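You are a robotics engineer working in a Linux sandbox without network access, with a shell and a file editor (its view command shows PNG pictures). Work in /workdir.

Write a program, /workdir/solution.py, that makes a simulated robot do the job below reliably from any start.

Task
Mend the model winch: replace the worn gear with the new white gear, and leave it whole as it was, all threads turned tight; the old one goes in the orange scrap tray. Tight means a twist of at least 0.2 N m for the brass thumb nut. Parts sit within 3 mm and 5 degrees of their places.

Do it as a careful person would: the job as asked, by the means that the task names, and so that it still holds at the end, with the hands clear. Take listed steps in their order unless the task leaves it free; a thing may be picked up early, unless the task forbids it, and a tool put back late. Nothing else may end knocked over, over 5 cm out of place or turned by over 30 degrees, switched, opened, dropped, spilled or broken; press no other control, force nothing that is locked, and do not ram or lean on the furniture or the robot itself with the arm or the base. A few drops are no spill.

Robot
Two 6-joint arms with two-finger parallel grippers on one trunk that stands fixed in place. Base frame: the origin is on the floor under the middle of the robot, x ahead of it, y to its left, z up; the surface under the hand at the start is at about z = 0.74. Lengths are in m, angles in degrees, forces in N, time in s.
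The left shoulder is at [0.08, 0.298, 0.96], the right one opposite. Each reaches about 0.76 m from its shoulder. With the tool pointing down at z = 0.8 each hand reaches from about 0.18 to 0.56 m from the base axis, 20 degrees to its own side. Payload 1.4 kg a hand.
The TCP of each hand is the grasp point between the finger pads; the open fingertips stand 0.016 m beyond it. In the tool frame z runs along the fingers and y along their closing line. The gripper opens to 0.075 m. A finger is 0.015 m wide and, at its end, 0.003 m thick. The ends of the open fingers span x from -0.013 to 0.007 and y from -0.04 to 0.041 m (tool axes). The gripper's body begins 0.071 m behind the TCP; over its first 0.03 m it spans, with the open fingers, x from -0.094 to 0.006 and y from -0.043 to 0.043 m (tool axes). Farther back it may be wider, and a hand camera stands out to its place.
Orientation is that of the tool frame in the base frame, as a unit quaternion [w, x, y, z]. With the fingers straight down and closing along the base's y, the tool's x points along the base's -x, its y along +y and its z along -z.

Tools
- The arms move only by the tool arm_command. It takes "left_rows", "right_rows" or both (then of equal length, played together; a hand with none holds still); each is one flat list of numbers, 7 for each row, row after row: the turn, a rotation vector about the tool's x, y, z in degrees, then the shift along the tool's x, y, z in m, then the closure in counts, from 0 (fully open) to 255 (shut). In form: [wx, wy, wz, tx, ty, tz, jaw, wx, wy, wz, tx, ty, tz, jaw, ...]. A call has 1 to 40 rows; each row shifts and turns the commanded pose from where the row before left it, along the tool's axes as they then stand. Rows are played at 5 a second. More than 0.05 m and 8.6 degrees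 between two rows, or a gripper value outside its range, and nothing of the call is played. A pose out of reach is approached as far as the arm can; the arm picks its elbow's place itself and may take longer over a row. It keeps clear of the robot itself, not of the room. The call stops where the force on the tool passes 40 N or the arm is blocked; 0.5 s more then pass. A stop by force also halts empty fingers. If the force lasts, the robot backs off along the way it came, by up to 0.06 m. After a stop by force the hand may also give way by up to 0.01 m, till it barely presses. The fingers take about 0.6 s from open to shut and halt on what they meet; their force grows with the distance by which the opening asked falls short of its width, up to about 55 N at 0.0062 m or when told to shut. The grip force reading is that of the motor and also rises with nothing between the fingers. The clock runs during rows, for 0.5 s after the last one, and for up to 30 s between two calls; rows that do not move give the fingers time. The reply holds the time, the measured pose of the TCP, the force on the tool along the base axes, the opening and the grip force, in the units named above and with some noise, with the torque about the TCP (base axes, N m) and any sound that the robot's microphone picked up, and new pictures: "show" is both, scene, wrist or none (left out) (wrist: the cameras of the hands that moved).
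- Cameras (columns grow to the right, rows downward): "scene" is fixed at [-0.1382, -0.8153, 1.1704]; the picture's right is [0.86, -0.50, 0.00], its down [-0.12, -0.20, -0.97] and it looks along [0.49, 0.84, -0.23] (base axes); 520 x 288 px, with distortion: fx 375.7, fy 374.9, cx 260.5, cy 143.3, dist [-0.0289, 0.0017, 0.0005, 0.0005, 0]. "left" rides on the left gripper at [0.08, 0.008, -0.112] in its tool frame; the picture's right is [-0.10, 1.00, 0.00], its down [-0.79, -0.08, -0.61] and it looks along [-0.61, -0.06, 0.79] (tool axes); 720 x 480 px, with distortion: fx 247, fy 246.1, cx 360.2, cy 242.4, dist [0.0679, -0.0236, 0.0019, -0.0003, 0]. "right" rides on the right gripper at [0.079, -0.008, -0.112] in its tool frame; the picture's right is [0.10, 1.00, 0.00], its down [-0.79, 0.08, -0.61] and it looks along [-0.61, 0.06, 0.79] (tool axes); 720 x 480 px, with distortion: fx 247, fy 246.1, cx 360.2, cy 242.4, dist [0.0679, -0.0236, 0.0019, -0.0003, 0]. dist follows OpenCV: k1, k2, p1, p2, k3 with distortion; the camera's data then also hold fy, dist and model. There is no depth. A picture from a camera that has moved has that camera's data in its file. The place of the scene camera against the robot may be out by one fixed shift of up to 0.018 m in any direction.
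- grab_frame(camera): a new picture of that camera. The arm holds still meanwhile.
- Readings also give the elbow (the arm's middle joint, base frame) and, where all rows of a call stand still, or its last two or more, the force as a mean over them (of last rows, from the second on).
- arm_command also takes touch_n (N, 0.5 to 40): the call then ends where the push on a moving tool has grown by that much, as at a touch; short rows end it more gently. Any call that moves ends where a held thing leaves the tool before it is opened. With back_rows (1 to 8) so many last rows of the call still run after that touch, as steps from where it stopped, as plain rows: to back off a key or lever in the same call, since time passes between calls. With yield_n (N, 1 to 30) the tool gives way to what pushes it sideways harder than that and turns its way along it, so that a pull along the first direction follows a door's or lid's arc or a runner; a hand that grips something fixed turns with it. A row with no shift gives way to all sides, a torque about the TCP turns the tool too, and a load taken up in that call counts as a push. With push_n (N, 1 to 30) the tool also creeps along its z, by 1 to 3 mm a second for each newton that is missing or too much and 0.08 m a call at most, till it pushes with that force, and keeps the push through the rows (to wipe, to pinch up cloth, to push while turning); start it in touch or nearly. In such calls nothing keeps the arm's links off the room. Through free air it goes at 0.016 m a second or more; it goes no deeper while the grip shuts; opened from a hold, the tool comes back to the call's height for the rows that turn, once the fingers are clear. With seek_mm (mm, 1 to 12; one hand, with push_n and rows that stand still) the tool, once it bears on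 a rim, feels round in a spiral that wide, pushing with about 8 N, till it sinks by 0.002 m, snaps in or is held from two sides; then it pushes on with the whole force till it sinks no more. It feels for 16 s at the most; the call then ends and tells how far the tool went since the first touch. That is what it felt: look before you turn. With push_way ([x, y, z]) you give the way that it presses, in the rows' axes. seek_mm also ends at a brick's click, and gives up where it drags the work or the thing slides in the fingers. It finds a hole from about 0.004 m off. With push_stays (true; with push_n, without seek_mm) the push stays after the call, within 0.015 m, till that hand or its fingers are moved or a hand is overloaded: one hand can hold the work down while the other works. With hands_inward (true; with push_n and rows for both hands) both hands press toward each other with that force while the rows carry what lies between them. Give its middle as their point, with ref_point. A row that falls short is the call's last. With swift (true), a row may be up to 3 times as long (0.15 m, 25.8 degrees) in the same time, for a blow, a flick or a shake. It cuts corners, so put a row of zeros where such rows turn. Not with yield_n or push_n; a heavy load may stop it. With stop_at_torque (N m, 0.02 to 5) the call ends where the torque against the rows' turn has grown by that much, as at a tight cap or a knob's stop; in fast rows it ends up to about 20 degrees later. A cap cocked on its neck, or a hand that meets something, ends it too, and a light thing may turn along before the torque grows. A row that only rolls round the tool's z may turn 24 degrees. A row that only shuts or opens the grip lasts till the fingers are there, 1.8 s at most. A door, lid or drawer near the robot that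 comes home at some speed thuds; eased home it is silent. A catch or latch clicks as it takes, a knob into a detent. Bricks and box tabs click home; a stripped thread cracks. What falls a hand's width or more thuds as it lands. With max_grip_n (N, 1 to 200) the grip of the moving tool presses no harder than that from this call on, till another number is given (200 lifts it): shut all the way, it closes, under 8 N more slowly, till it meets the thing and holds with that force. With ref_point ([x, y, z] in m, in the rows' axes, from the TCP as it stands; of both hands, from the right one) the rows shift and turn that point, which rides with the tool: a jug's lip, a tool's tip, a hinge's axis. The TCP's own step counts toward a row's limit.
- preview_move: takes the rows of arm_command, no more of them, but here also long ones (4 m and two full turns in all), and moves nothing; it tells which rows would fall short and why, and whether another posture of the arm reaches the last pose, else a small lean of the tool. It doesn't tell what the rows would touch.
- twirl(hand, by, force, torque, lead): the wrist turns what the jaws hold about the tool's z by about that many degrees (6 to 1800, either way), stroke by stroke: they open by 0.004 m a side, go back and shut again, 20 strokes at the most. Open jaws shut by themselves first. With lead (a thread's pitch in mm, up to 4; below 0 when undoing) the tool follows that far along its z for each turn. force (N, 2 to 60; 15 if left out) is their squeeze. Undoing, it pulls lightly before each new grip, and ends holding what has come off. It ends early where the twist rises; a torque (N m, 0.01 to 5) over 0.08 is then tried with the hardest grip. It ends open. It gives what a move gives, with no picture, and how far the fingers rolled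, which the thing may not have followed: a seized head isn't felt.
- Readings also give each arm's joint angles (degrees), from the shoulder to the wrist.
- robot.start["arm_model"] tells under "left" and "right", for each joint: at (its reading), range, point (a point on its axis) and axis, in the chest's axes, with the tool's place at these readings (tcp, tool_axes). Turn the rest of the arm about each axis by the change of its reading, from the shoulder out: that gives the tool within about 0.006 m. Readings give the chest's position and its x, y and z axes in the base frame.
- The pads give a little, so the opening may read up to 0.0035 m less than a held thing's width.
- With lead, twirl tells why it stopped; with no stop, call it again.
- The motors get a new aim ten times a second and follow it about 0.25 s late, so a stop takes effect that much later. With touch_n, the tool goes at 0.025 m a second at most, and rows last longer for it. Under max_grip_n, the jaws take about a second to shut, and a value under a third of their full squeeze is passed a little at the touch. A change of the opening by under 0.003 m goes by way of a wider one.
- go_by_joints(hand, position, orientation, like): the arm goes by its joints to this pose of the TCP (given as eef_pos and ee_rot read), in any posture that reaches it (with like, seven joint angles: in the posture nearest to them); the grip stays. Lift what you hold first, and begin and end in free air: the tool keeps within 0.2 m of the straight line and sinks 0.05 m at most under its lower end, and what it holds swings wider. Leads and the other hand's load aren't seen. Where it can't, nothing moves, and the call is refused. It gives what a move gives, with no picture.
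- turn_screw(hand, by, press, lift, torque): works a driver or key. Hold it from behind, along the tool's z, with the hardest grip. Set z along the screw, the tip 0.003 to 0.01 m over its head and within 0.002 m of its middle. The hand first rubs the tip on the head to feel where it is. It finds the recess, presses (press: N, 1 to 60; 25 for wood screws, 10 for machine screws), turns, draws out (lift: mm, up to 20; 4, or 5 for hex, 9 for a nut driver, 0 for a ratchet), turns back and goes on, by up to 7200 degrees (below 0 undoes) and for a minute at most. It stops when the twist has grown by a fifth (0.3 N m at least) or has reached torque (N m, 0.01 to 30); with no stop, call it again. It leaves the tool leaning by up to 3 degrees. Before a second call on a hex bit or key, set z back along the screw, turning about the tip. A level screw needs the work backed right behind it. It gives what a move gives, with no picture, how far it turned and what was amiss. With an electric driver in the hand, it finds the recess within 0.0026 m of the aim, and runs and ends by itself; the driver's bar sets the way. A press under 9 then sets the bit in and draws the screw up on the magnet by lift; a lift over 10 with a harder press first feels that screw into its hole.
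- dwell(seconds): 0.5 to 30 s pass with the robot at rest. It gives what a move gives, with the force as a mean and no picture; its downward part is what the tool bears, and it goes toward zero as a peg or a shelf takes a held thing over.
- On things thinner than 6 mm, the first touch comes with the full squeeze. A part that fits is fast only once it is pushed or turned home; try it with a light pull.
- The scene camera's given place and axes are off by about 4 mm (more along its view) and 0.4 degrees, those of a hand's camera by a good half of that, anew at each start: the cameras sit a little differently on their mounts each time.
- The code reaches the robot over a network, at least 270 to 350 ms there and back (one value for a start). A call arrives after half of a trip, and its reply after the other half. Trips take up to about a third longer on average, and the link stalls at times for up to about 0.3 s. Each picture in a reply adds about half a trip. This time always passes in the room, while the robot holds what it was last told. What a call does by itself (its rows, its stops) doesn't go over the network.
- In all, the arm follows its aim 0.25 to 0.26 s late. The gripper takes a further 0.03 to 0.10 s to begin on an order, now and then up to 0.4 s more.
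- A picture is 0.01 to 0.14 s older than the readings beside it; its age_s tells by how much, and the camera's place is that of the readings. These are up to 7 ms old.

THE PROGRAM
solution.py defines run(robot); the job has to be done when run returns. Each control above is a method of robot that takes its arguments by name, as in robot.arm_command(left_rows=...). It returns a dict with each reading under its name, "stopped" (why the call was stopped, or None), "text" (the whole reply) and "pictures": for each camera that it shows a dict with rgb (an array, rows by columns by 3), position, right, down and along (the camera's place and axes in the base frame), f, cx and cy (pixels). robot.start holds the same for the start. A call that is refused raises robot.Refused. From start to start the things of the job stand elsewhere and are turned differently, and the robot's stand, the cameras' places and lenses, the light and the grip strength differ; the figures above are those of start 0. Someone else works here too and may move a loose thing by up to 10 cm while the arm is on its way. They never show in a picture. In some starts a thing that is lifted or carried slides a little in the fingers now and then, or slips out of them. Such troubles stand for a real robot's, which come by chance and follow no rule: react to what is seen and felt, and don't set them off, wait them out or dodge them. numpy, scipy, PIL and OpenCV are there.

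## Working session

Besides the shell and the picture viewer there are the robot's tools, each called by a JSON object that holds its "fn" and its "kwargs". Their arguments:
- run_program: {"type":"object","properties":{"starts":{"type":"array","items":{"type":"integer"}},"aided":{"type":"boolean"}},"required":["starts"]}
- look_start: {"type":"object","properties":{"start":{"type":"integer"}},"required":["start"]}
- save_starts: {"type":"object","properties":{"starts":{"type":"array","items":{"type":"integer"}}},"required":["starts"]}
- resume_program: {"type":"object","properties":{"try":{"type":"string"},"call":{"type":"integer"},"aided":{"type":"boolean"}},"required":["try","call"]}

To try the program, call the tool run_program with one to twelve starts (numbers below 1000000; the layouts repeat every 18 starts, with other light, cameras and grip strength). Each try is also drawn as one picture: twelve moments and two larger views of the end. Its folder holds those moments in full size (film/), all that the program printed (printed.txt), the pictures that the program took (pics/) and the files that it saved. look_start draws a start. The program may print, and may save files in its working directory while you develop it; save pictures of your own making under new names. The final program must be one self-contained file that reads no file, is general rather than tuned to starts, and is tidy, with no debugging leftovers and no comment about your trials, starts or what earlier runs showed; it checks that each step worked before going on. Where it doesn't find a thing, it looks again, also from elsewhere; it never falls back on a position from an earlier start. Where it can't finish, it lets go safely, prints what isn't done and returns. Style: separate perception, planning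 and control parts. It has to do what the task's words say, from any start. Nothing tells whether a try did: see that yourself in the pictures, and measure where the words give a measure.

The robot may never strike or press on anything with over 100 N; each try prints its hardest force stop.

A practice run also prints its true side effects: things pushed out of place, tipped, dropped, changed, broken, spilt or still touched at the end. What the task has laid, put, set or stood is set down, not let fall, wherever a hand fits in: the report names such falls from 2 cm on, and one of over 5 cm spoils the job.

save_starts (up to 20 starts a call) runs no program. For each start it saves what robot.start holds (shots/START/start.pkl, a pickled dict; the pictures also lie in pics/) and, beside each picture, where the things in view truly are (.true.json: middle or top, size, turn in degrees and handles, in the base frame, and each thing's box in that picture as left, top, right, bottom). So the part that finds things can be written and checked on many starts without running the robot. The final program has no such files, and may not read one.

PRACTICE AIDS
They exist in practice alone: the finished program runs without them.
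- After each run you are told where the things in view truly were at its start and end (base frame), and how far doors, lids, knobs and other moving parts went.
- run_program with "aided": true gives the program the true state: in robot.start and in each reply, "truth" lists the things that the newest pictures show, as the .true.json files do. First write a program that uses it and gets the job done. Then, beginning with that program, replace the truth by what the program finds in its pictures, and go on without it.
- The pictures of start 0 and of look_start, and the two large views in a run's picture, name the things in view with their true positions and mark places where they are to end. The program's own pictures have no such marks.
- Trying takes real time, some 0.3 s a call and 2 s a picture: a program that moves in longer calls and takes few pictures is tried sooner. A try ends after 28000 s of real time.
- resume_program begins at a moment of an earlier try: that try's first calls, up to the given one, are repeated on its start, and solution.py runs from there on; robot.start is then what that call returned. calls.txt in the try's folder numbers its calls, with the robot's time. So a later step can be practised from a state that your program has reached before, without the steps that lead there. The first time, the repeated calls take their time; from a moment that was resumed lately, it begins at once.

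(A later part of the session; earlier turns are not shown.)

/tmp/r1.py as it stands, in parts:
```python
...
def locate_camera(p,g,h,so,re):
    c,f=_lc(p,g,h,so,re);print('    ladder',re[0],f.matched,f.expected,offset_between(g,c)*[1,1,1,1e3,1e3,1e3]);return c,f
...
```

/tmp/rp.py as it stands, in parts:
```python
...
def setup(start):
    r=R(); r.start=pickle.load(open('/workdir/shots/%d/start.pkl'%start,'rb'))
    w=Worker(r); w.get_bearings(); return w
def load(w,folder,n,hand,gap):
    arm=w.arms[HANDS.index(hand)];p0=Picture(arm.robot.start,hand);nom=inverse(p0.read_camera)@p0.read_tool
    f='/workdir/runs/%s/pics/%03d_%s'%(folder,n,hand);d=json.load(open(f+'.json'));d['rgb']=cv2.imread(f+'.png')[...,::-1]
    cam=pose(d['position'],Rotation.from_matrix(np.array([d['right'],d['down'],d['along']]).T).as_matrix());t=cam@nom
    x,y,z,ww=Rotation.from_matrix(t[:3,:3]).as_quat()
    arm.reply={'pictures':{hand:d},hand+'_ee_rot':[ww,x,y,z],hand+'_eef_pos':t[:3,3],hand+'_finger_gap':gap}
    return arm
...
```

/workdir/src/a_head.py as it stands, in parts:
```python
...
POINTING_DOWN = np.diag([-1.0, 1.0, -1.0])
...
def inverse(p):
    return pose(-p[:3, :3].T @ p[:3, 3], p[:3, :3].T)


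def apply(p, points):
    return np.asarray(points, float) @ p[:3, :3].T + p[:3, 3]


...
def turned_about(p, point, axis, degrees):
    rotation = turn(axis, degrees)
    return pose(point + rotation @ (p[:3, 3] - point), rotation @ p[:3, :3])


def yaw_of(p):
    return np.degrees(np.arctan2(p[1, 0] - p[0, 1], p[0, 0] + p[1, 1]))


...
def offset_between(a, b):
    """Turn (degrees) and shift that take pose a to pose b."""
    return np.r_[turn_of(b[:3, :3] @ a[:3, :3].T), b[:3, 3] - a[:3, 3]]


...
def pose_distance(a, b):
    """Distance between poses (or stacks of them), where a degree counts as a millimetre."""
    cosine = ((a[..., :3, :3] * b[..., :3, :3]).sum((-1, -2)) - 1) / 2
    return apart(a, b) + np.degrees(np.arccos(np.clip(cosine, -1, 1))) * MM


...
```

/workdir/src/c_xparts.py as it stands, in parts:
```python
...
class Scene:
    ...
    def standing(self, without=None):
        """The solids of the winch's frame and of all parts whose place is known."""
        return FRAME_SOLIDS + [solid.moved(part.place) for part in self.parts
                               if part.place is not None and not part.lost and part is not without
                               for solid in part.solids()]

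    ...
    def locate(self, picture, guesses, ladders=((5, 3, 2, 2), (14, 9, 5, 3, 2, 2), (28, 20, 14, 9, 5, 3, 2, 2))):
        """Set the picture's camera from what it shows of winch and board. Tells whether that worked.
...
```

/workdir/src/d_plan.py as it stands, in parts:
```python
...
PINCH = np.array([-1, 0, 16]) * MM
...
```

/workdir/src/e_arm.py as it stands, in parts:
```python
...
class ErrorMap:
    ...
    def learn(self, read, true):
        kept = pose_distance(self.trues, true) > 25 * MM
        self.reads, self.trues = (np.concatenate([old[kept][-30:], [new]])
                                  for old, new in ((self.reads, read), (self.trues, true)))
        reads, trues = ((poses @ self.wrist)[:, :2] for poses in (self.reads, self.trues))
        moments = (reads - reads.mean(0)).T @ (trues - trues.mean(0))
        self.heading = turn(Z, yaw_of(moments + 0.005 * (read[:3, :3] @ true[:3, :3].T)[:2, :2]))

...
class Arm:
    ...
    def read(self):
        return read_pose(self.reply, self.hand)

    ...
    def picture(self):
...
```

```bash
cd /workdir && ls runs/037_start16213/pics | grep right.png | tr '\n' ' '; cat > /tmp/t16213.py <<'E'
exec(open('/tmp/rp.py').read())
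import os
start=16213;folder='037_start16213'
w=setup(start);sc=w.scene
ns=sorted(int(f[-13:-10]) for f in glob.glob('/workdir/runs/%s/pics/*_right.png'%folder))
for n in ns:
    if n<1 or n>200: continue
    gap=.025 if n in (162,163) else (.075 if n in (169,) else .045)
    arm=load(w,folder,n,'right',gap);p=arm.picture();g=arm.tool
    wrist=apply(g,arm.chain.wrist)
    guesses=[g]+[turned_about(g,wrist,a,4) for a in (X,-X,Y,-Y)]
    c,f=locate_camera(p,g@arm.mount,sc.housing,sc.standing(),(5,3,2,2))
    ok=sc.locate(p,[gg@arm.mount for gg in guesses]);t=p.camera@inverse(arm.mount)
    print(n,ok,f.matched,f.expected,'map',apply(g,PINCH)*1e3,'pinch',apply(t,PINCH)*1e3,'read',apply(arm.read,PINCH)*1e3,'yaw %.0f'%yaw_of(arm.read[:3,:3]@POINTING_DOWN.T), 'd %.1f'%(1e3*pose_distance(t,g)), 'rot',offset_between(g,t)[:3])
    if ok: w.learn(arm,p)
E
python3 /tmp/t16213.py
```

```text
000_right.png 008_right.png 105_right.png 108_right.png 112_right.png 118_right.png 123_right.png 126_right.png 131_right.png 137_right.png 141_right.png 147_right.png 153_right.png 160_right.png 162_right.png 163_right.png 169_right.png 171_right.png 173_right.png 176_right.png 179_right.png 181_right.png 187_right.png 188_right.png 190_right.png 193_right.png 199_right.png 200_right.png 204_right.png 207_right.png 213_right.png 214_right.png 217_right.png 220_right.png 8 True 119 152 map [-140.7 -163.8   81.5] pinch [-139.2 -164.7   82.1] read [ 292.4 -178.9  834.3] yaw 28 d 2.4 rot [ 0.   0.5 -0.1]
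105 True 184 205 map [ -1.4 -61.6 121.3] pinch [ -1.3 -64.1 121.1] read [429.9 -75.4 872.9] yaw -84 d 3.1 rot [-0.5 -0.5 -0. ]
108 True 172 193 map [ -0.5 -61.6  93.7] pinch [ -0.2 -60.7  93.4] read [430.7 -72.9 845.6] yaw -85 d 1.2 rot [-0.1  0.   0.2]
112 True 161 179 map [ -1.1 -61.8  77.6] pinch [ -1.1 -61.5  77.8] read [429.9 -74.  829.8] yaw -84 d 0.4 rot [-0.  0.  0.]
118 True 167 185 map [ -0.9 -61.3  79.1] pinch [ -1.  -60.7  78.7] read [430.  -73.8 831.1] yaw -85 d 0.9 rot [-0.   0.1  0.1]
123 True 168 184 map [ -0.1 -61.8  81.2] pinch [  0.6 -61.8  81.2] read [430.8 -74.9 833.6] yaw -85 d 0.9 rot [-0.1  0.2  0.1]
126 True 166 183 map [ -1.5 -61.8  82. ] pinch [ -0.9 -62.3  81.1] read [428.8 -74.8 834.4] yaw -85 d 1.4 rot [-0.  -0.  -0.2]
131 True 167 183 map [  0.  -61.3  81.3] pinch [ -0.7 -61.4  82.3] read [429.7 -73.8 834.5] yaw -85 d 1.4 rot [ 0.  -0.1  0. ]
137 True 167 182 map [ -0.6 -61.7  81.6] pinch [ -0.2 -61.4  81.6] read [429.8 -74.1 833.9] yaw -85 d 0.7 rot [-0.   0.1  0.1]
141 True 169 183 map [ -1.4 -62.   82.7] pinch [ -1.6 -61.8  82.7] read [428.6 -74.6 835. ] yaw -85 d 0.3 rot [ 0. -0.  0.]
147 True 172 188 map [ -0.3 -61.5  83.3] pinch [ -0.4 -61.   83.2] read [429.8 -74.4 835.6] yaw -85 d 0.6 rot [0.  0.1 0. ]
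153 True 177 188 map [ -0.7 -61.7  84. ] pinch [ -0.7 -61.4  83.9] read [429.6 -75.1 836.4] yaw -85 d 0.5 rot [-0.1  0.   0.1]
160 True 172 185 map [  0.4 -62.7  85.4] pinch [  0.3 -63.2  85.4] read [430.7 -76.4 837.8] yaw -85 d 0.7 rot [ 0.1  0.  -0.1]
162 True 191 209 map [  0.3 -61.3  87.4] pinch [  0.3 -61.5  85.7] read [431.2 -74.3 839.7] yaw 77 d 2.7 rot [ 0.3  0.9 -0. ]
163 True 194 213 map [  0.2 -61.5  92.8] pinch [  0.1 -60.4  92.5] read [431.  -74.3 846.8] yaw 77 d 1.3 rot [ 0.  -0.1  0.1]
169 True 214 227 map [  0.2 -64.7 105.3] pinch [  0.6 -63.9 105.4] read [431.3 -78.4 859.2] yaw 31 d 1.1 rot [ 0.2 -0.2  0.1]
171 True 183 192 map [ -1.7 -64.5  97.3] pinch [ -1.3 -63.8  97.2] read [428.8 -77.3 849.6] yaw -85 d 1.1 rot [0.1 0.2 0.1]
173 True 181 194 map [ -1.  -63.4  97.5] pinch [ -0.8 -63.5  97.6] read [429.2 -76.9 850. ] yaw -85 d 0.3 rot [ 0. -0. -0.]
176 True 173 185 map [  0.8 -63.3  84.6] pinch [  1.1 -63.9  84.8] read [430.8 -76.8 836.9] yaw -85 d 0.9 rot [ 0.1 -0.  -0.1]
179 True 173 185 map [  0.2 -62.7  83.9] pinch [  0.9 -63.7  83.6] read [429.8 -75.5 836.1] yaw -85 d 1.5 rot [-0.1 -0.  -0.2]
181 True 174 185 map [  0.5 -62.9  83.4] pinch [  0.5 -62.9  83.6] read [429.4 -74.7 836. ] yaw -85 d 0.2 rot [-0. -0. -0.]
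187 True 199 213 map [ -0.5 -58.7 102.2] pinch [  0.3 -59.9 102. ] read [430.1 -73.2 856. ] yaw 31 d 1.8 rot [ 0.1 -0.  -0.3]
188 True 181 195 map [ -4.7 -62.1  98.6] pinch [ -5.7 -60.5  98.3] read [424.2 -74.  851. ] yaw -84 d 2.3 rot [-0.   0.1  0.3]
190 True 183 196 map [ -1.6 -61.   97. ] pinch [ -1.5 -60.9  97. ] read [428.3 -74.5 849.7] yaw -85 d 0.2 rot [-0. -0.  0.]
193 True 173 185 map [  0.  -62.1  85.4] pinch [ -0.2 -62.1  85.8] read [429.9 -75.7 838.1] yaw -85 d 0.6 rot [-0.  -0.1 -0. ]
199 True 194 213 map [ -1.5 -62.8 100.4] pinch [ -0.1 -61.5 100. ] read [428.3 -76.  854.4] yaw 31 d 2.4 rot [ 0.1 -0.4  0.4]
200 True 179 193 map [ -3.8 -62.8  97.9] pinch [ -3.7 -62.7  97.7] read [426.3 -76.5 850.2] yaw -84 d 0.4 rot [0.  0.1 0.1]
```

```bash
cd /workdir && ls runs/037_start16213 runs/037_start16213/film; cat runs/037_start16213/printed.txt; ls runs/037_start16213/pics | tail -80 | tr '\n' ' '; sed -n 1,5p runs/037_start16213/calls.txt; sed -n 160,200p runs/037_start16213/calls.txt; cat src/dev_trace.py
```

```text
runs/037_start16213:
calls.txt
film
film.png
pics
printed.txt
solution.py

runs/037_start16213/film:
00_0s.png
01_16s.png
02_49s.png
03_69s.png
04_96s.png
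05_114s.png
06_152s.png
07_181s.png
08_231s.png
09_278s.png
10_347s.png
11_408s.png
Once more, as the second thumb nut slipped in the fingers.
Once more, as the fingers slid off the second thumb nut.
Once more, as the fingers slid off the second thumb nut.
Once more, as the fingers slid off the second thumb nut.
Stopped, as the fingers slid off the second thumb nut. Not done: take off the second thumb nut; lift off the bearing bar; lift off the drum; put the worn gear in the tray; fit the white gear; fit the drum; fit the bearing bar; screw the first thumb nut tight; screw the second thumb nut tight; see that the worn gear is still in the tray
082_left.json 082_left.png 085_left.json 085_left.png 086_left.json 086_left.png 088_left.json 088_left.png 091_left.json 091_left.png 095_left.json 095_left.png 096_left.json 096_left.png 100_left.json 100_left.png 105_right.json 105_right.png 108_right.json 108_right.png 112_right.json 112_right.png 118_right.json 118_right.png 123_right.json 123_right.png 126_right.json 126_right.png 131_right.json 131_right.png 137_right.json 137_right.png 141_right.json 141_right.png 147_right.json 147_right.png 153_right.json 153_right.png 160_right.json 160_right.png 162_right.json 162_right.png 163_right.json 163_right.png 169_right.json 169_right.png 171_right.json 171_right.png 173_right.json 173_right.png 176_right.json 176_right.png 179_right.json 179_right.png 181_right.json 181_right.png 187_right.json 187_right.png 188_right.json 188_right.png 190_right.json 190_right.png 193_right.json 193_right.png 199_right.json 199_right.png 200_right.json 200_right.png 204_right.json 204_right.png 207_right.json 207_right.png 213_right.json 213_right.png 214_right.json 214_right.png 217_right.json 217_right.png 220_right.json 220_right.png 1 5.1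 s arm_command
2 8.0 s arm_command
3 10.3 s arm_command
4 16.4 s arm_command
5 20.1 s arm_command
160 350.4 s arm_command
161 353.3 s arm_command
162 354.5 s arm_command
163 356.0 s arm_command
164 357.9 s arm_command
165 363.9 s arm_command
166 365.2 s arm_command
167 366.4 s arm_command
168 366.8 s grab_frame
169 368.3 s arm_command
170 369.4 s arm_command
171 369.7 s grab_frame
172 373.6 s arm_command
173 375.7 s arm_command
174 377.0 s arm_command
175 378.4 s arm_command
176 379.4 s arm_command
177 381.5 s arm_command
178 387.4 s arm_command
179 388.7 s arm_command
180 389.0 s grab_frame
181 390.5 s arm_command
182 391.5 s arm_command
183 391.8 s grab_frame
184 395.7 s arm_command
185 398.4 s arm_command
186 399.7 s arm_command
187 401.0 s arm_command
188 402.0 s arm_command
189 407.4 s arm_command

import time as _time, traceback as _tb
RESUME=None  # (folder, step index)
_T={'f':None,'r':None,'d':0,'t':0}
TRUE_NAME={'first thumb nut':'brass thumb nut','second thumb nut':'brass thumb nut','drum':'winch drum','scrap tray':'orange scrap tray'}
def tilt_of(p): return np.degrees(np.arccos(np.clip(p[2, 2], -1, 1)))
def tyaw(t): return yaw_of(t@pose(rotation=POINTING_DOWN))
def tr(*a):
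    _T['f'].write('%d %.0fs %s%s\n'%(_T['r'].n,_T['t'],' '*_T['d'],' '.join(str(x) for x in a)));_T['f'].flush()
def mm(p): return '(%.1f %.1f %.1f)'%tuple(p[:3,3]*1e3) if p is not None else None
def _wrap(cls,name,enter=None,leave=None):
    f=getattr(cls,name)
    def g(s,*a,**k):
        if enter: tr(name,enter(s,*a,**k))
        _T['d']+=bool(enter)
        try: out=f(s,*a,**k)
        except Trouble as t:
            if not getattr(t,'told',0): t.told=1;tr('TROUBLE',t);print('TROUBLE',_T['r'].n,t)
            raise
        finally: _T['d']-=bool(enter)
        if leave: tr('=',name,leave(s,out,*a,**k))
        return out
    setattr(cls,name,g)
def _tru(arm,part):
    T=arm.reply.get('truth') or []
    for t in T:
        if t['name']=='winch repair board' and 'centre' in t: _T['O']=np.array([t['centre'][0]+.04,t['centre'][1],.753])
    c=[((np.array(t['centre'])-_T['O']-part.height/2*Z)*1e3,t) for t in T if t['name']==TRUE_NAME.get(part.name,part.name) and 'centre' in t and 'O' in _T]
    if not c or part.place is None: return ''
    c,t=min(c,key=lambda c:np.linalg.norm(c[0]-part.place[:3,3]*1e3));return 'true(%.0f %.0f %.0f y%.0f t%.0f)'%(*c,t['yaw'],t['tilt'])
def _st(arm):
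    t=arm.tool;r=arm.reply
    return '%s %s y%.0f t%.0f gap %.1f F%s M%.2f'%(arm.hand[0],mm(t),tyaw(t),180-tilt_of(t),arm.gap*1e3,r[arm.hand+'_ft_force'],arm.twist())
def _pt(arm,part): return '%s %s y%.1f t%.1f %s'%(part.name[:6],mm(part.place),yaw_of(part.place),tilt_of(part.place),_tru(arm,part)) if part.place is not None else part.name+' ?'
_lc=locate_camera
def locate_camera(p,*a):
    c,f=_lc(p,*a);p.fit=f;return c,f
_fe=fit_edges
def fit_edges(p,*a):
    f=_fe(p,*a);p.last=f;return f
_T['mp']=['','','']
_mp=match_part
def match_part(p,*a):
    o=_mp(p,*a);_T['mp']=_T['mp'][-2:]+['%d/%d'%(p.last.matched,p.last.expected)];return o
_look=Worker.look
def look(s,arm):
    b=arm.tool;p=_look(s,arm);_T['arm']=arm;_T['t']=arm.reply['time_s']
    _T['r'].note('look',p.camera@inverse(arm.mount),arm.mount,arm.hand,{q.name:(q.place,q.mounted) for q in s.scene.parts},s.scene.housing,arm.part and arm.part.name,arm.grip)
    o=offset_between(b,arm.tool)
    tr('look',_st(arm),'fit %d/%d'%(p.fit.matched,p.fit.expected),'' if p.located else 'UNLOCATED','jump %.1fmm %.1fd'%(np.linalg.norm(o[3:])*1e3,np.linalg.norm(o[:3])),*([_pt(arm,arm.part),' '.join(_T['mp'])] if arm.part else []))
    return p
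Worker.look=look
_play=Arm.play
def play(s,aims,*a,**k):
    try: return _play(s,aims,*a,**k)
    finally:
        _T['t']=s.reply['time_s'];e=[x for x in extra(s.reply) if x.strip() and 'picture' not in x]
        if e: tr('REPLY',_st(s),' | '.join(e)[:300])
Arm.play=play
_wrap(Scene,'measure',leave=lambda s,o,p,part,g=None:('%s %s %d/%d'%(o,_pt(_T['arm'],part),p.last.matched,p.last.expected)))
_wrap(Worker,'find',lambda s,p:p.name)
_wrap(Worker,'park',leave=None)
_wrap(Worker,'travel',lambda s,a,t,**k:'%s %s y%.0f t%.0f'%(a.hand,mm(t),tyaw(t),180-tilt_of(t)))
_wrap(Worker,'align',leave=lambda s,o,a,g,t,w=None:'%s of %s'%(a.misses(g())*[1e3,1e3,1],t*[1e3,1e3,1]))
_wrap(Worker,'take',lambda s,p,pl:p.name)
_wrap(Worker,'lower',lambda s,a,g,w:mm(g()),lambda s,o,a,*_:'lacks %.1f %s'%(o*1e3,_st(a)))
_wrap(Worker,'feel_onto_pins',lambda s,a,at:mm(s.scene.seat(a.part)),lambda s,o,*_:o)
_wrap(Worker,'free_hands',lambda s:'')
_wrap(Worker,'set_down',lambda s,a,*_:a.part.name)
_wrap(Worker,'thread',lambda s,a,*_:a.part.name)
_wrap(NutTurner,'__init__',lambda s,w,n,way:'%s %d'%(n.name,way),lambda s,o,*_:'%s tilt %d %d..%d'%(s.arm.hand,s.tilt,s.first,s.last))
_wrap(NutTurner,'turn',leave=lambda s,o,*a,**k:'%s turns %.2f rise %.1f %s'%(a,s.turns,s.rise*1e3,_st(s.arm)))
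import copy as _cp
def _state(w):
    return _cp.deepcopy(dict(housing=w.scene.housing,parts=[p.__dict__ for p in w.scene.parts],
        arms=[{k:(v.__dict__ if k=='errors' else _pack({x:y for x,y in v.items() if x!='pictures'}) if k=='reply' else v) for k,v in a.__dict__.items() if k not in('robot','chain')} for a in w.arms]))
def _restore(w,st):
    w.scene.housing=st['housing']
    for p,d in zip(w.scene.parts,st['parts']): p.__dict__.update(d)
    for a,d in zip(w.arms,st['arms']): a.errors.__dict__.update(d.pop('errors'));a.__dict__.update(d)
_see=see_through
_T['k']=0
def see_through(w,step,part):
    k=_T['k'];_T['k']+=1
    if RESUME and k<RESUME[1]: return
    if RESUME and k==RESUME[1]:
        n=[e for e in stream('/workdir/runs/'+RESUME[0]) if e[0]=='note' and e[2]=='state' and e[3]==k][0];_restore(w,n[4]);_T['r'].n=n[1]
        while _T['r'].k<n[1]: _T['r'].put('call','skipped',{},{});_T['r'].k+=1
    _T['r'].note('state',k,_state(w));tr('STEP',k,step.__name__,part.name);_see(w,step,part)
_run=run
def run(robot):
    robot=Logged(robot,(RESUME[0],0) if RESUME else None);robot.k=0;_T['r']=robot;_T['f']=open('trace.txt','w');t0=_time.time()
    if RESUME: Worker.get_bearings=lambda s:None
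    try: _run(robot)
    finally: robot.dump();print('calls',robot.n,'robot time',_T['t'],'real %.0f cpu %.0f'%(_time.time()-t0,_time.process_time()))
```

```bash
cd /workdir && cat > solution.py <<'E'
import numpy as np
def st(r,tag):
    print(tag,np.round(np.array(r['right_eef_pos'])*1e3,1),'gap',r['right_finger_gap'],'grip',r['right_grip_force'],'F',r['right_ft_force'],'M',r['right_ft_torque'],'q',r['right_joint angles'],r.get('stopped'))
def run(robot):
    st(robot.start,'start'); print(robot.start.get('text','')[:900])
    robot.grab_frame(camera='right')
    for i in range(6):
        r=robot.arm_command(right_rows=[0,0,-12,0,0,0,255],max_grip_n=30,show='wrist' if i in (2,5) else 'none')
        st(r,i)
        print([ (t['name'],t.get('centre')) for t in r.get('truth',[]) if 'nut' in t['name']])
E
sed -n 1,60p src/d_plan.py; grep -n "def plan_strokes" -A32 src/d_plan.py
```

```text
# ======================================================================================
# Planning: reach, grips, free places and ways
# ======================================================================================

class Chain:
    """The joints of one arm, in the base frame as the motors read it. Works on stacks of postures."""

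    MARGINS = np.array([5, 5, 34, 3, 10, 5])
    COMFORT = np.array([20, 20, 60, 10, 30, 25])

    def __init__(self, start, hand):
        model = start["arm_model"][hand]
        chest = pose(start["chest position"], np.array(start["chest axes"], float).T)
        self.used = np.flatnonzero(np.linalg.norm(model["axis"], axis=1) > 0.5)
        self.rest = np.array(model["at"], float)[self.used]
        self.range = np.array(model["range"], float)[self.used]
        self.points = apply(chest, np.array(model["point"])[self.used])
        self.axes = unit(np.array(model["axis"], float)[self.used]) @ chest[:3, :3].T
        self.tool = chest @ pose(model["tcp"], Rotation.from_matrix(np.array(model["tool_axes"]).T).as_matrix())
        self.wrist = apply(inverse(self.tool), self.points[-1])

    def forward(self, angles):
        """The tool's poses, and their turn (degrees) and shift for a degree of each joint."""
        moved, axes, points = np.tile(np.eye(4), (len(angles), 1, 1)), [], []
        for axis, point, change in zip(self.axes, self.points, (angles - self.rest).T):
            axes.append(moved[:, :3, :3] @ axis)
            points.append(moved[:, :3, :3] @ point + moved[:, :3, 3])
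            joint = np.tile(np.eye(4), (len(angles), 1, 1))
            joint[:, :3, :3] = turn(change[:, None] * axis, 1)
            joint[:, :3, 3] = point - joint[:, :3, :3] @ point
            moved = moved @ joint
        tools = moved @ self.tool
        slopes = np.concatenate([axes, np.radians(np.cross(axes, tools[:, :3, 3] - points))], -1)
        return tools, slopes.transpose(1, 2, 0)

    def solve(self, targets):
        """Joint angles for each pose, and the strain of each posture: 0 at ease, infinite out of reach."""
        targets = np.asarray(targets)
        angles = np.tile(self.rest, (len(targets), 1))
        scale = np.array([1, 1, 1, 300, 300, 300])
        for _ in range(18):
            tools, slopes = self.forward(angles)
            miss = scale * np.hstack([turn_of(targets[:, :3, :3] @ tools[:, :3, :3].transpose(0, 2, 1)),
                                      targets[:, :3, 3] - tools[:, :3, 3]])
            if np.abs(miss).max() < 0.01:
                break
            slopes = (slopes * scale[:, None]).transpose(0, 2, 1)
            normal = slopes @ slopes.transpose(0, 2, 1) + 1e-3 * np.eye(6)
            step = np.linalg.solve(normal, slopes @ miss[..., None])[..., 0]
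            angles = angles + step * np.minimum(1, 30 / (np.abs(step).max(1, keepdims=True) + 1e-9))
            angles[:, 2] = np.maximum(angles[:, 2], self.range[2, 0] + 8)
        angles = wrapped(angles)
        room = np.minimum(angles - self.range[:, 0], self.range[:, 1] - angles)
        strain = (np.maximum((self.COMFORT - room) / (self.COMFORT - self.MARGINS), 0) ** 2).sum(1)
        return angles, np.where((room > self.MARGINS).all(1) & (np.abs(miss).max(1) < 0.3), strain, np.inf)


PINCH = np.array([-1, 0, 16]) * MM
FINGERTIPS = grid([-7, 7], [-35, 0, 35], [16]) * MM
EASY_TILTS = (0, 8, 16, 24, 32)
162:def plan_strokes(arms, nut_place):
163-    """The arm, its tilt and the range of yaws for turning a nut; or None."""
164-    yaws = np.arange(0, 360, 5)
165-    best, choice = 0, None
166-    for arm in arms:
167-        for tilt in EASY_TILTS:
168-            tools = [pinch_pose(nut_place[:3, 3] + height * Z, yaw, tilt) for height in (0, 35 * MM) for yaw in yaws]
169-            strain = arm.postures(tools)[1]
170-            usable = np.isfinite(strain).reshape(2, -1).all(0)
171-            for first in np.flatnonzero(usable & ~np.roll(usable, 1)):
172-                run = (first + np.arange(np.argmin(np.roll(usable, -first)))) % len(yaws)
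173-                span = 5 * (len(run) - 1)
174-                worth = span - 1.5 * tilt - 40 * strain[run].mean() - (10 if arm.parked else 0)
175-                if span >= 40 and worth + 100 > best:
176-                    best, choice = worth + 100, (arm, tilt, yaws[first], yaws[first] + span)
177-    return choice
178-
179-
180-def plan_view_of(arms, scene, point):
181-    """The arm and a tool pose from which its camera sees the point well; or two Nones."""
182-    best, choice = np.inf, (None, None)
183-    for arm in arms:
184-        toward = unit((point - arm.shoulder())[:2])
185-        for back, tilt, aside in grid([0, 0.05, 0.1], [0, 15, 30], [-40, 0, 40]):
186-            yaw = np.degrees(np.arctan2(toward[1], toward[0])) + aside
187-            tool = pinch_pose(np.array([*(point[:2] - back * toward), 0.08]), yaw, tilt)
188-            tool = above(tool, scene.obstacles(without=arm.part), arm.load())
189-            cost = 10 * back + tilt / 40 + abs(aside) / 200 + (0.5 if arm.parked else 0)
190-            if cost < best and (cost := cost + arm.postures([tool])[1][0]) < best:
191-                best, choice = cost, (arm, tool)
192-    return choice
193-
194-
```

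{"fn": "resume_program", "kwargs": {"try": "037_start16213", "call": 149, "aided": true}}

```text
start 16213: the program ran to its end; ended at 338 s after 7 calls; force stops 0; side effects: wn nut1 is still touched; picture: runs/040_start16213/film.png
truly, at the start (base frame, m): white gear middle [0.302, -0.021, 0.765], turned -62.0 degrees; winch drum middle [0.43, -0.031, 0.798], turned -90.0 degrees; bearing bar middle [0.43, -0.015, 0.823], turned -90.0 degrees; brass thumb nut middle [0.43, 0.047, 0.834], turned -90.0 degrees; brass thumb nut middle [0.43, -0.077, 0.834], turned -90.0 degrees; worn gear middle [0.43, 0.002, 0.789], turned -90.0 degrees; orange scrap tray top [0.288, -0.178, 0.757], turned 66.0 degrees; orange scrap tray middle [0.288, -0.178, 0.763], turned 66.0 degrees; winch housing middle [0.43, -0.015, 0.796], turned -90.0 degrees; winch repair board middle [0.39, -0.015, 0.75], turned -90.0 degrees; folded club t-shirt middle [0.39, -0.413, 0.771], turned -89.0 degrees; folded club t-shirt middle [0.398, -0.408, 0.75], turned -91.0 degrees; winch leaflet middle [0.726, 0.13, 0.873], turned -95.0 degrees; teal club t-shirt middle [0.704, -0.206, 0.775], its own corners (two of the hem, then the upper outer ends) [[0.73, -0.249, 0.741], [0.693, -0.21, 0.741], [0.729, -0.096, 0.741], [0.738, -0.177, 0.741]], the middle of its top edge [0.723, -0.183, 0.806], 16% lying open
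truly, at the end (base frame, m): white gear middle [0.302, -0.021, 0.765], turned -62.0 degrees; winch drum middle [0.43, -0.032, 0.798], turned -90.0 degrees; bearing bar middle [0.43, -0.015, 0.823], turned -90.0 degrees; brass thumb nut middle [0.396, 0.114, 0.76], turned 5.0 degrees; brass thumb nut middle [0.431, -0.077, 0.84], turned -27.0 degrees; worn gear middle [0.43, 0.001, 0.789], turned -90.0 degrees; orange scrap tray top [0.288, -0.178, 0.757], turned 66.0 degrees; winch housing middle [0.43, -0.015, 0.796], turned -90.0 degrees; winch repair board middle [0.39, -0.015, 0.75], turned -90.0 degrees; orange scrap tray middle [0.288, -0.178, 0.763], turned 66.0 degrees; teal club t-shirt middle [0.704, -0.206, 0.775], its own corners (two of the hem, then the upper outer ends) [[0.73, -0.249, 0.741], [0.693, -0.21, 0.741], [0.729, -0.096, 0.741], [0.738, -0.177, 0.741]], the middle of its top edge [0.723, -0.183, 0.806], 16% lying open; folded club t-shirt middle [0.398, -0.408, 0.75], turned -91.0 degrees; folded club t-shirt middle [0.39, -0.413, 0.771], turned -89.0 degrees; winch leaflet middle [0.726, 0.13, 0.873], turned -95.0 degrees
start [430.8 -75.1 852.4] gap 0.024 grip 58.8 F [1.1, -0.6, 1.3] M [-0.05, 0.13, -0.31] q [25.8, 43.9, 0.0, 73.0, 63.3, 89.9, 68.3] None
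time_s: 329.0
left_eef_pos: [0.2027, 0.4014, 1.001]
left_ee_rot: [0.004, -0.001, 1.0, 0.0]
left_ft_force: [-0.1, 0.4, -0.3]
left_ft_torque: [0.02, -0.02, -0.01]
left_finger_gap: 0.0449
left_grip_force: 0.1
left_joint angles: [-28.7, -13.1, 0.0, 111.3, 81.5, 89.8, -28.6]
left_elbow: [0.0207, 0.2821, 1.2169]
right_eef_pos: [0.4308, -0.0751, 0.8524]
right_ee_rot: [-0.002, 0.363, 0.932, 0.0]
right_ft_force: [1.1, -0.6, 1.3]
right_ft_torque: [-0.05, 0.13, -0.31]
right_finger_gap: 0.024
right_grip_force: 58.8
right_joint angles: [25.8, 43.9, 0.0, 73.0, 63.3, 89.9, 68.3]
right_elbow: [0.2446, -0.2118, 1.1493]
right joints allow a turn about the tool's z of: [50.0, -190.0]
chest position: [0.0002, -0.0, 0.96]
chest axes: [[1.0, 0.0, 0.0], [0.0, 1.0, 0.0], [0.0, 0.0, 1.0]]
0 [431.8 -75.9 852.7] gap 0.0248 grip 34.3 F [-0.7, -1.5, -0.7] M [0.15, -0.03, -0.31] q [26.2, 45.6, 0.0, 69.9, 64.3, 90.1, 57.1] None
[('brass thumb nut', [0.396, 0.114, 0.76]), ('brass thumb nut', [0.431, -0.077, 0.84])]
1 [429.5 -74.8 852.8] gap 0.0248 grip 27.3 F [-0.2, -0.6, 0.7] M [-0.04, 0.05, -0.13] q [27.2, 47.7, 0.0, 66.3, 66.1, 89.9, 44.2] None
[('brass thumb nut', [0.396, 0.114, 0.76]), ('brass thumb nut', [0.43, -0.077, 0.84])]
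2 [431.1 -75.2 852.9] gap 0.0245 grip 26.0 F [-4.2, -2.8, -0.2] M [0.09, -0.09, -0.29] q [27.9, 49.3, 0.0, 63.3, 67.4, 90.0, 34.5] None
[('brass thumb nut', [0.396, 0.114, 0.76]), ('brass thumb nut', [0.431, -0.077, 0.84])]
3 [433.2 -74.7 853.1] gap 0.0251 grip 28.7 F [-0.4, 0.8, -0.7] M [-0.08, 0.08, -0.25] q [28.9, 50.4, 0.0, 61.3, 67.6, 90.1, 23.2] None
[('brass thumb nut', [0.396, 0.114, 0.76]), ('brass thumb nut', [0.43, -0.077, 0.84])]
4 [431.  -74.5 853.4] gap 0.0245 grip 26.5 F [-0.7, -0.1, 1.0] M [-0.02, 0.05, -0.21] q [30.2, 51.2, 0.0, 59.8, 68.7, 90.1, 11.6] None
[('brass thumb nut', [0.396, 0.114, 0.76]), ('brass thumb nut', [0.43, -0.077, 0.84])]
5 [428.9 -75.5 852.9] gap 0.0247 grip 28.9 F [-4.6, -2.1, 0.4] M [-0.07, -0.09, -0.39] q [31.1, 51.3, 0.0, 59.7, 69.1, 89.9, 1.5] None
[('brass thumb nut', [0.396, 0.114, 0.76]), ('brass thumb nut', [0.431, -0.077, 0.84])]
```

```bash
cd /workdir && cat src/dev_log.py src/dev_short.py src/dev_slip.py; cat > solution.py <<'E'
import numpy as np
def st(r,tag):
    print(tag,np.round(np.array(r['right_eef_pos'])*1e3,1),r['right_ee_rot'],'gap',r['right_finger_gap'],'grip',r['right_grip_force'],'F',r['right_ft_force'],'M',r['right_ft_torque'],'q',r['right_joint angles'],r.get('stopped'))
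def run(robot):
    st(robot.start,'start'); print([l for l in robot.start.get('text','').split('\n') if not l.startswith(('left','right_','chest'))])
    print([ (t['name'],t.get('centre')) for t in robot.grab_frame(camera='right').get('truth',[]) if 'nut' in t['name']])
    for i in range(2):
        r=robot.arm_command(right_rows=[0,0,0,0,0,0,255]*2)
        st(r,i)
E
```

```text
import pickle as _pk, os as _os
np.set_printoptions(precision=2,suppress=True,linewidth=200)
def _pack(r):
    r=dict(r)
    if r.get('pictures'): r['pictures']={k:({**v,'rgb':cv2.imencode('.png',np.asarray(v['rgb']),[cv2.IMWRITE_PNG_COMPRESSION,1])[1].tobytes()} if not isinstance(v['rgb'],bytes) else v) for k,v in r['pictures'].items()}
    return r
def unpack(r):
    r=dict(r)
    if r.get('pictures'): r['pictures']={k:({**v,'rgb':cv2.imdecode(np.frombuffer(v['rgb'],np.uint8),1)} if isinstance(v['rgb'],bytes) else v) for k,v in r['pictures'].items()}
    return r
def stream(folder):
    with open(folder+'/log.pkl','rb') as f:
        while True:
            try: e=_pk.load(f)
            except (EOFError,_pk.UnpicklingError): return
            if isinstance(e[0],list):
                for x in e[0]: yield ('call',)+x
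                for n in e[1]: yield ('note',)+n
            else: yield e
def load(folder):
    E=list(stream(folder));return [e[1:] for e in E if e[0]=='call'],[e[1:] for e in E if e[0]=='note']
class Logged:
    def __init__(s,robot,replay=None,out='log.pkl'):
        s.r=robot;s.Refused=robot.Refused;s.n=0;s.upto=0;s.start=robot.start
        if replay:
            s.old=(e for e in stream('/workdir/runs/'+replay[0]) if e[0]=='call');s.upto=replay[1];s.start=unpack(next(s.old)[3])
        s.f=open(out,'wb');s.put('call','start',{},_pack(s.start))
    def put(s,*e): _pk.dump(e,s.f);s.f.flush()
    @property
    def live(s): return s.n>=s.upto
    def __getattr__(s,n):
        def g(**k):
            if s.n<s.upto:
                _,name,args,r=next(s.old)
                if name!=n or args.keys()!=k.keys() or any(np.shape(args[x])!=np.shape(k[x]) for x in k): print('REPLAY DIFFERS',s.n+1,name,n)
                k=args
            else: r=getattr(s.r,n)(**k)
            s.n+=1;s.put('call',n,k,_pack(r));return unpack(r)
        return g
    def note(s,*a): s.put('note',s.n,*a)
    def dump(s): s.f.close()
def extra(r): return [l for l in r['text'].split('\n') if not l.startswith(('left_','right_','chest','time_s','left joints','right joints'))]
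def truth(r,name):
    T=r.get('truth') or []
    return [(t['centre'],t.get('yaw'),t.get('tilt')) for t in T if t['name']==name and 'centre' in t]
_wrap(Worker,'lift',lambda s,a,p:p.name+' engaged %.2f'%getattr(p,'engaged',0),lambda s,o,*_:o)
_steps=steps_of
def steps_of(scene): return _steps(scene)[:4]

import random as _rnd
_S={'done':set(),'last':None,'arm':None}
_play2=Arm.play
def play(s,*a,**k):
    _S['arm']=s
    if s.part is not _S['last']: _S['last']=s.part;_S['path']=0;_S['at']=_rnd.uniform(35,110)*MM
    return _play2(s,*a,**k)
Arm.play=play
def _cmd(self,**k):
    s=_S['arm'];real=Logged.__getattr__(self,'arm_command');p=s.part
    if p is not None and _T['k'] not in _S['done']:
        key=s.hand+'_rows';rows=np.array(k[key]).reshape(-1,7);path=_S['path']+np.cumsum(np.linalg.norm(rows[:,3:6],axis=1));_S['path']=path[-1]
        if path[-1]>_S['at']:
            i=int(np.argmax(path>_S['at']));_S['done'].add(_T['k'])
            rows=np.vstack([rows[:i+5],np.tile([0,0,0,0,0,0,255],(6,1))])[:i+6];rows[i:i+3,6]=255*(1-(p.width+6*MM)/FULL_GAP)
            r=real(**{**k,key:[float(x) for x in rows[:40].ravel()]});tr('INJECT',p.name,'path %.0f'%(_S['at']*1e3),mm(p.place))
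            return {**r,'stopped':'injected'}
    return real(**k)
Logged.arm_command=_cmd
def screw_down(w,n): pass
def check_scrap(w,n): pass
```

{"fn": "resume_program", "kwargs": {"try": "037_start16213", "call": 150, "aided": true}}

```text
start 16213: the program ran to its end; ended at 335 s after 3 calls; force stops 0; side effects: wn nut1 is still touched; picture: runs/041_start16213/film.png
truly, at the start (base frame, m): white gear middle [0.302, -0.021, 0.765], turned -62.0 degrees; winch drum middle [0.43, -0.031, 0.798], turned -90.0 degrees; bearing bar middle [0.43, -0.015, 0.823], turned -90.0 degrees; brass thumb nut middle [0.43, 0.047, 0.834], turned -90.0 degrees; brass thumb nut middle [0.43, -0.077, 0.834], turned -90.0 degrees; worn gear middle [0.43, 0.002, 0.789], turned -90.0 degrees; orange scrap tray top [0.288, -0.178, 0.757], turned 66.0 degrees; orange scrap tray middle [0.288, -0.178, 0.763], turned 66.0 degrees; winch housing middle [0.43, -0.015, 0.796], turned -90.0 degrees; winch repair board middle [0.39, -0.015, 0.75], turned -90.0 degrees; folded club t-shirt middle [0.39, -0.413, 0.771], turned -89.0 degrees; folded club t-shirt middle [0.398, -0.408, 0.75], turned -91.0 degrees; winch leaflet middle [0.726, 0.13, 0.873], turned -95.0 degrees; teal club t-shirt middle [0.704, -0.206, 0.775], its own corners (two of the hem, then the upper outer ends) [[0.73, -0.249, 0.741], [0.693, -0.21, 0.741], [0.729, -0.096, 0.741], [0.738, -0.177, 0.741]], the middle of its top edge [0.723, -0.183, 0.806], 16% lying open
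truly, at the end (base frame, m): white gear middle [0.302, -0.021, 0.765], turned -62.0 degrees; winch drum middle [0.429, -0.032, 0.798], turned -90.0 degrees; bearing bar middle [0.429, -0.015, 0.823], turned -90.0 degrees; brass thumb nut middle [0.396, 0.114, 0.76], turned 5.0 degrees; brass thumb nut middle [0.43, -0.077, 0.84], turned -28.0 degrees; worn gear middle [0.429, 0.001, 0.789], turned -90.0 degrees; orange scrap tray top [0.288, -0.178, 0.757], turned 66.0 degrees; winch housing middle [0.43, -0.015, 0.796], turned -90.0 degrees; winch repair board middle [0.39, -0.015, 0.75], turned -90.0 degrees; orange scrap tray middle [0.288, -0.178, 0.763], turned 66.0 degrees; teal club t-shirt middle [0.704, -0.206, 0.775], its own corners (two of the hem, then the upper outer ends) [[0.73, -0.249, 0.741], [0.693, -0.21, 0.741], [0.729, -0.096, 0.741], [0.738, -0.177, 0.741]], the middle of its top edge [0.723, -0.183, 0.806], 16% lying open; winch leaflet middle [0.726, 0.13, 0.873], turned -95.0 degrees; folded club t-shirt middle [0.398, -0.408, 0.75], turned -91.0 degrees; folded club t-shirt middle [0.39, -0.413, 0.771], turned -89.0 degrees
start [445.7 -66.4 854.2] [0.038, -0.27, 0.962, 0.013] gap 0.0 grip 10.3 F [-1.3, -0.5, 0.1] M [-0.01, -0.04, 0.01] q [31.1, 51.0, 0.0, 59.4, 65.1, 89.7, -0.3] stopped in row 6 (right hand): the held thing left the tool; the commanded pose is now the measured one
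['time_s: 331.7', "right joints allow a turn about the tool's z of: [120.0, -120.0]", 'stopped in row 6 (right hand): the held thing left the tool; the commanded pose is now the measured one']
[('brass thumb nut', [0.396, 0.114, 0.76]), ('brass thumb nut', [0.43, -0.077, 0.84])]
0 [445.8 -65.1 854.5] [0.04, -0.273, 0.961, 0.012] gap 0.0 grip 45.6 F [1.2, 0.4, 0.5] M [0.02, 0.02, -0.02] q [31.4, 50.9, 0.0, 59.4, 64.9, 89.9, -0.3] None
1 [445.8 -65.1 854.5] [0.04, -0.273, 0.961, 0.012] gap 0.0 grip 45.1 F [1.6, 0.6, 0.0] M [0.03, -0.03, 0.02] q [31.4, 50.9, 0.0, 59.4, 64.9, 89.9, -0.3] None
```

```bash
cd /workdir && grep -n "THREAD_\|STUD_TOP\|NUT_SEAT" src/a_head.py src/c_winch.py; cat > solution.py <<'E'
import numpy as np
def st(r,tag):
    print(tag,np.round(np.array(r['right_eef_pos'])*1e3,1),r['right_ee_rot'],'gap',r['right_finger_gap'],'grip',r['right_grip_force'],'F',r['right_ft_force'],'M',r['right_ft_torque'],r.get('stopped'))
def run(robot):
    st(robot.start,'start'); print([l for l in robot.start.get('text','').split('\n') if not l.startswith(('left','right','chest'))])
    print([ t for t in robot.grab_frame(camera='right').get('truth',[]) if 'nut' in t['name'] and t['centre'][1]<0])
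E
python3 - <<'E'
import cv2,numpy as np
ims=[cv2.resize(cv2.imread('/workdir/runs/037_start16213/pics/%03d_right.png'%n)[150:400,230:500],None,fx=2,fy=2,interpolation=cv2.INTER_CUBIC) for n in (160,162,163,169,176,181)]
cv2.imwrite('/workdir/v/m16213.png',np.vstack([np.hstack(ims[:3]),np.hstack(ims[3:])]))
E
```

```text
src/c_winch.py:9:STUD_Y, STUD_TOP, AXLE_Y, AXLE_TOP = 62 * MM, 86 * MM, 16.5 * MM, 72 * MM
src/c_winch.py:10:GEAR_SEAT, BAR_SEAT, NUT_SEAT = 24 * MM, 66 * MM, 74 * MM
src/c_winch.py:11:THREAD_PITCH, THREAD_TURNS = 1 * MM, 6
src/c_winch.py:12:THREAD_LENGTH = THREAD_TURNS * THREAD_PITCH
src/c_winch.py:17:                + [Solid((0, s * STUD_Y), 0, 3 * MM, BAR_SEAT, STUD_TOP) for s in (-1, 1)]
```

{"fn": "resume_program", "kwargs": {"try": "037_start16213", "call": 148, "aided": true}}

```text
start 16213: the program ran to its end; ended at 326 s after 1 calls; force stops 0; side effects: none; picture: runs/042_start16213/film.png
truly, at the start (base frame, m): white gear middle [0.302, -0.021, 0.765], turned -62.0 degrees; winch drum middle [0.43, -0.031, 0.798], turned -90.0 degrees; bearing bar middle [0.43, -0.015, 0.823], turned -90.0 degrees; brass thumb nut middle [0.43, 0.047, 0.834], turned -90.0 degrees; brass thumb nut middle [0.43, -0.077, 0.834], turned -90.0 degrees; worn gear middle [0.43, 0.002, 0.789], turned -90.0 degrees; orange scrap tray top [0.288, -0.178, 0.757], turned 66.0 degrees; orange scrap tray middle [0.288, -0.178, 0.763], turned 66.0 degrees; winch housing middle [0.43, -0.015, 0.796], turned -90.0 degrees; winch repair board middle [0.39, -0.015, 0.75], turned -90.0 degrees; folded club t-shirt middle [0.39, -0.413, 0.771], turned -89.0 degrees; folded club t-shirt middle [0.398, -0.408, 0.75], turned -91.0 degrees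; winch leaflet middle [0.726, 0.13, 0.873], turned -95.0 degrees; teal club t-shirt middle [0.704, -0.206, 0.775], its own corners (two of the hem, then the upper outer ends) [[0.73, -0.249, 0.741], [0.693, -0.21, 0.741], [0.729, -0.096, 0.741], [0.738, -0.177, 0.741]], the middle of its top edge [0.723, -0.183, 0.806], 16% lying open
truly, at the end (base frame, m): white gear middle [0.302, -0.021, 0.765], turned -62.0 degrees; winch drum middle [0.429, -0.032, 0.798], turned -90.0 degrees; bearing bar middle [0.43, -0.015, 0.823], turned -90.0 degrees; brass thumb nut middle [0.396, 0.114, 0.76], turned 5.0 degrees; brass thumb nut middle [0.43, -0.077, 0.84], turned -29.0 degrees; worn gear middle [0.429, 0.001, 0.789], turned -90.0 degrees; orange scrap tray top [0.288, -0.178, 0.757], turned 66.0 degrees; winch housing middle [0.43, -0.015, 0.796], turned -90.0 degrees; winch repair board middle [0.39, -0.015, 0.75], turned -90.0 degrees; orange scrap tray middle [0.288, -0.178, 0.763], turned 66.0 degrees; teal club t-shirt middle [0.704, -0.206, 0.775], its own corners (two of the hem, then the upper outer ends) [[0.73, -0.249, 0.741], [0.693, -0.21, 0.741], [0.729, -0.096, 0.741], [0.738, -0.177, 0.741]], the middle of its top edge [0.723, -0.183, 0.806], 16% lying open; folded club t-shirt middle [0.398, -0.408, 0.75], turned -91.0 degrees; folded club t-shirt middle [0.39, -0.413, 0.771], turned -89.0 degrees; winch leaflet middle [0.726, 0.13, 0.873], turned -95.0 degrees
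start [429.3 -74.3 852.1] [0.0, 0.673, 0.74, -0.001] gap 0.0447 grip 0.0 F [-0.9, -0.7, 0.4] M [0.0, -0.01, 0.01] None
['taken']
[{'name': 'brass thumb nut', 'centre': [0.43, -0.077, 0.84], 'size': [0.026, 0.026, 0.014], 'yaw': -29.0, 'tilt': 0, 'foot_top_z': [0.833, 0.847]}]
```

{"fn": "resume_program", "kwargs": {"try": "037_start16213", "call": 131, "aided": true}}

```text
start 16213: the program ran to its end; ended at 302 s after 1 calls; force stops 0; side effects: wn nut1 is still touched; picture: runs/043_start16213/film.png
truly, at the start (base frame, m): white gear middle [0.302, -0.021, 0.765], turned -62.0 degrees; winch drum middle [0.43, -0.031, 0.798], turned -90.0 degrees; bearing bar middle [0.43, -0.015, 0.823], turned -90.0 degrees; brass thumb nut middle [0.43, 0.047, 0.834], turned -90.0 degrees; brass thumb nut middle [0.43, -0.077, 0.834], turned -90.0 degrees; worn gear middle [0.43, 0.002, 0.789], turned -90.0 degrees; orange scrap tray top [0.288, -0.178, 0.757], turned 66.0 degrees; orange scrap tray middle [0.288, -0.178, 0.763], turned 66.0 degrees; winch housing middle [0.43, -0.015, 0.796], turned -90.0 degrees; winch repair board middle [0.39, -0.015, 0.75], turned -90.0 degrees; folded club t-shirt middle [0.39, -0.413, 0.771], turned -89.0 degrees; folded club t-shirt middle [0.398, -0.408, 0.75], turned -91.0 degrees; winch leaflet middle [0.726, 0.13, 0.873], turned -95.0 degrees; teal club t-shirt middle [0.704, -0.206, 0.775], its own corners (two of the hem, then the upper outer ends) [[0.73, -0.249, 0.741], [0.693, -0.21, 0.741], [0.729, -0.096, 0.741], [0.738, -0.177, 0.741]], the middle of its top edge [0.723, -0.183, 0.806], 16% lying open
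truly, at the end (base frame, m): white gear middle [0.302, -0.021, 0.765], turned -62.0 degrees; winch drum middle [0.43, -0.032, 0.798], turned -90.0 degrees; bearing bar middle [0.43, -0.015, 0.823], turned -90.0 degrees; brass thumb nut middle [0.396, 0.114, 0.76], turned 5.0 degrees; brass thumb nut middle [0.43, -0.076, 0.847], turned -25.0 degrees; worn gear middle [0.43, 0.001, 0.789], turned -90.0 degrees; orange scrap tray top [0.288, -0.178, 0.757], turned 66.0 degrees; winch housing middle [0.43, -0.015, 0.796], turned -90.0 degrees; winch repair board middle [0.39, -0.015, 0.75], turned -90.0 degrees; orange scrap tray middle [0.288, -0.178, 0.763], turned 66.0 degrees; teal club t-shirt middle [0.704, -0.206, 0.775], its own corners (two of the hem, then the upper outer ends) [[0.73, -0.249, 0.741], [0.693, -0.21, 0.741], [0.729, -0.096, 0.741], [0.738, -0.177, 0.741]], the middle of its top edge [0.723, -0.183, 0.806], 16% lying open; folded club t-shirt middle [0.398, -0.408, 0.75], turned -91.0 degrees; folded club t-shirt middle [0.39, -0.413, 0.771], turned -89.0 degrees; winch leaflet middle [0.726, 0.13, 0.873], turned -95.0 degrees
start [430.3 -74.7 862.7] [0.003, -0.62, 0.784, 0.002] gap 0.0243 grip 28.3 F [-0.2, 0.0, -0.5] M [0.0, -0.03, 0.0] None
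['time_s: 301.0']
[{'name': 'brass thumb nut', 'centre': [0.43, -0.076, 0.847], 'size': [0.026, 0.026, 0.014], 'yaw': -25.0, 'tilt': 1, 'foot_top_z': [0.84, 0.854]}]
```

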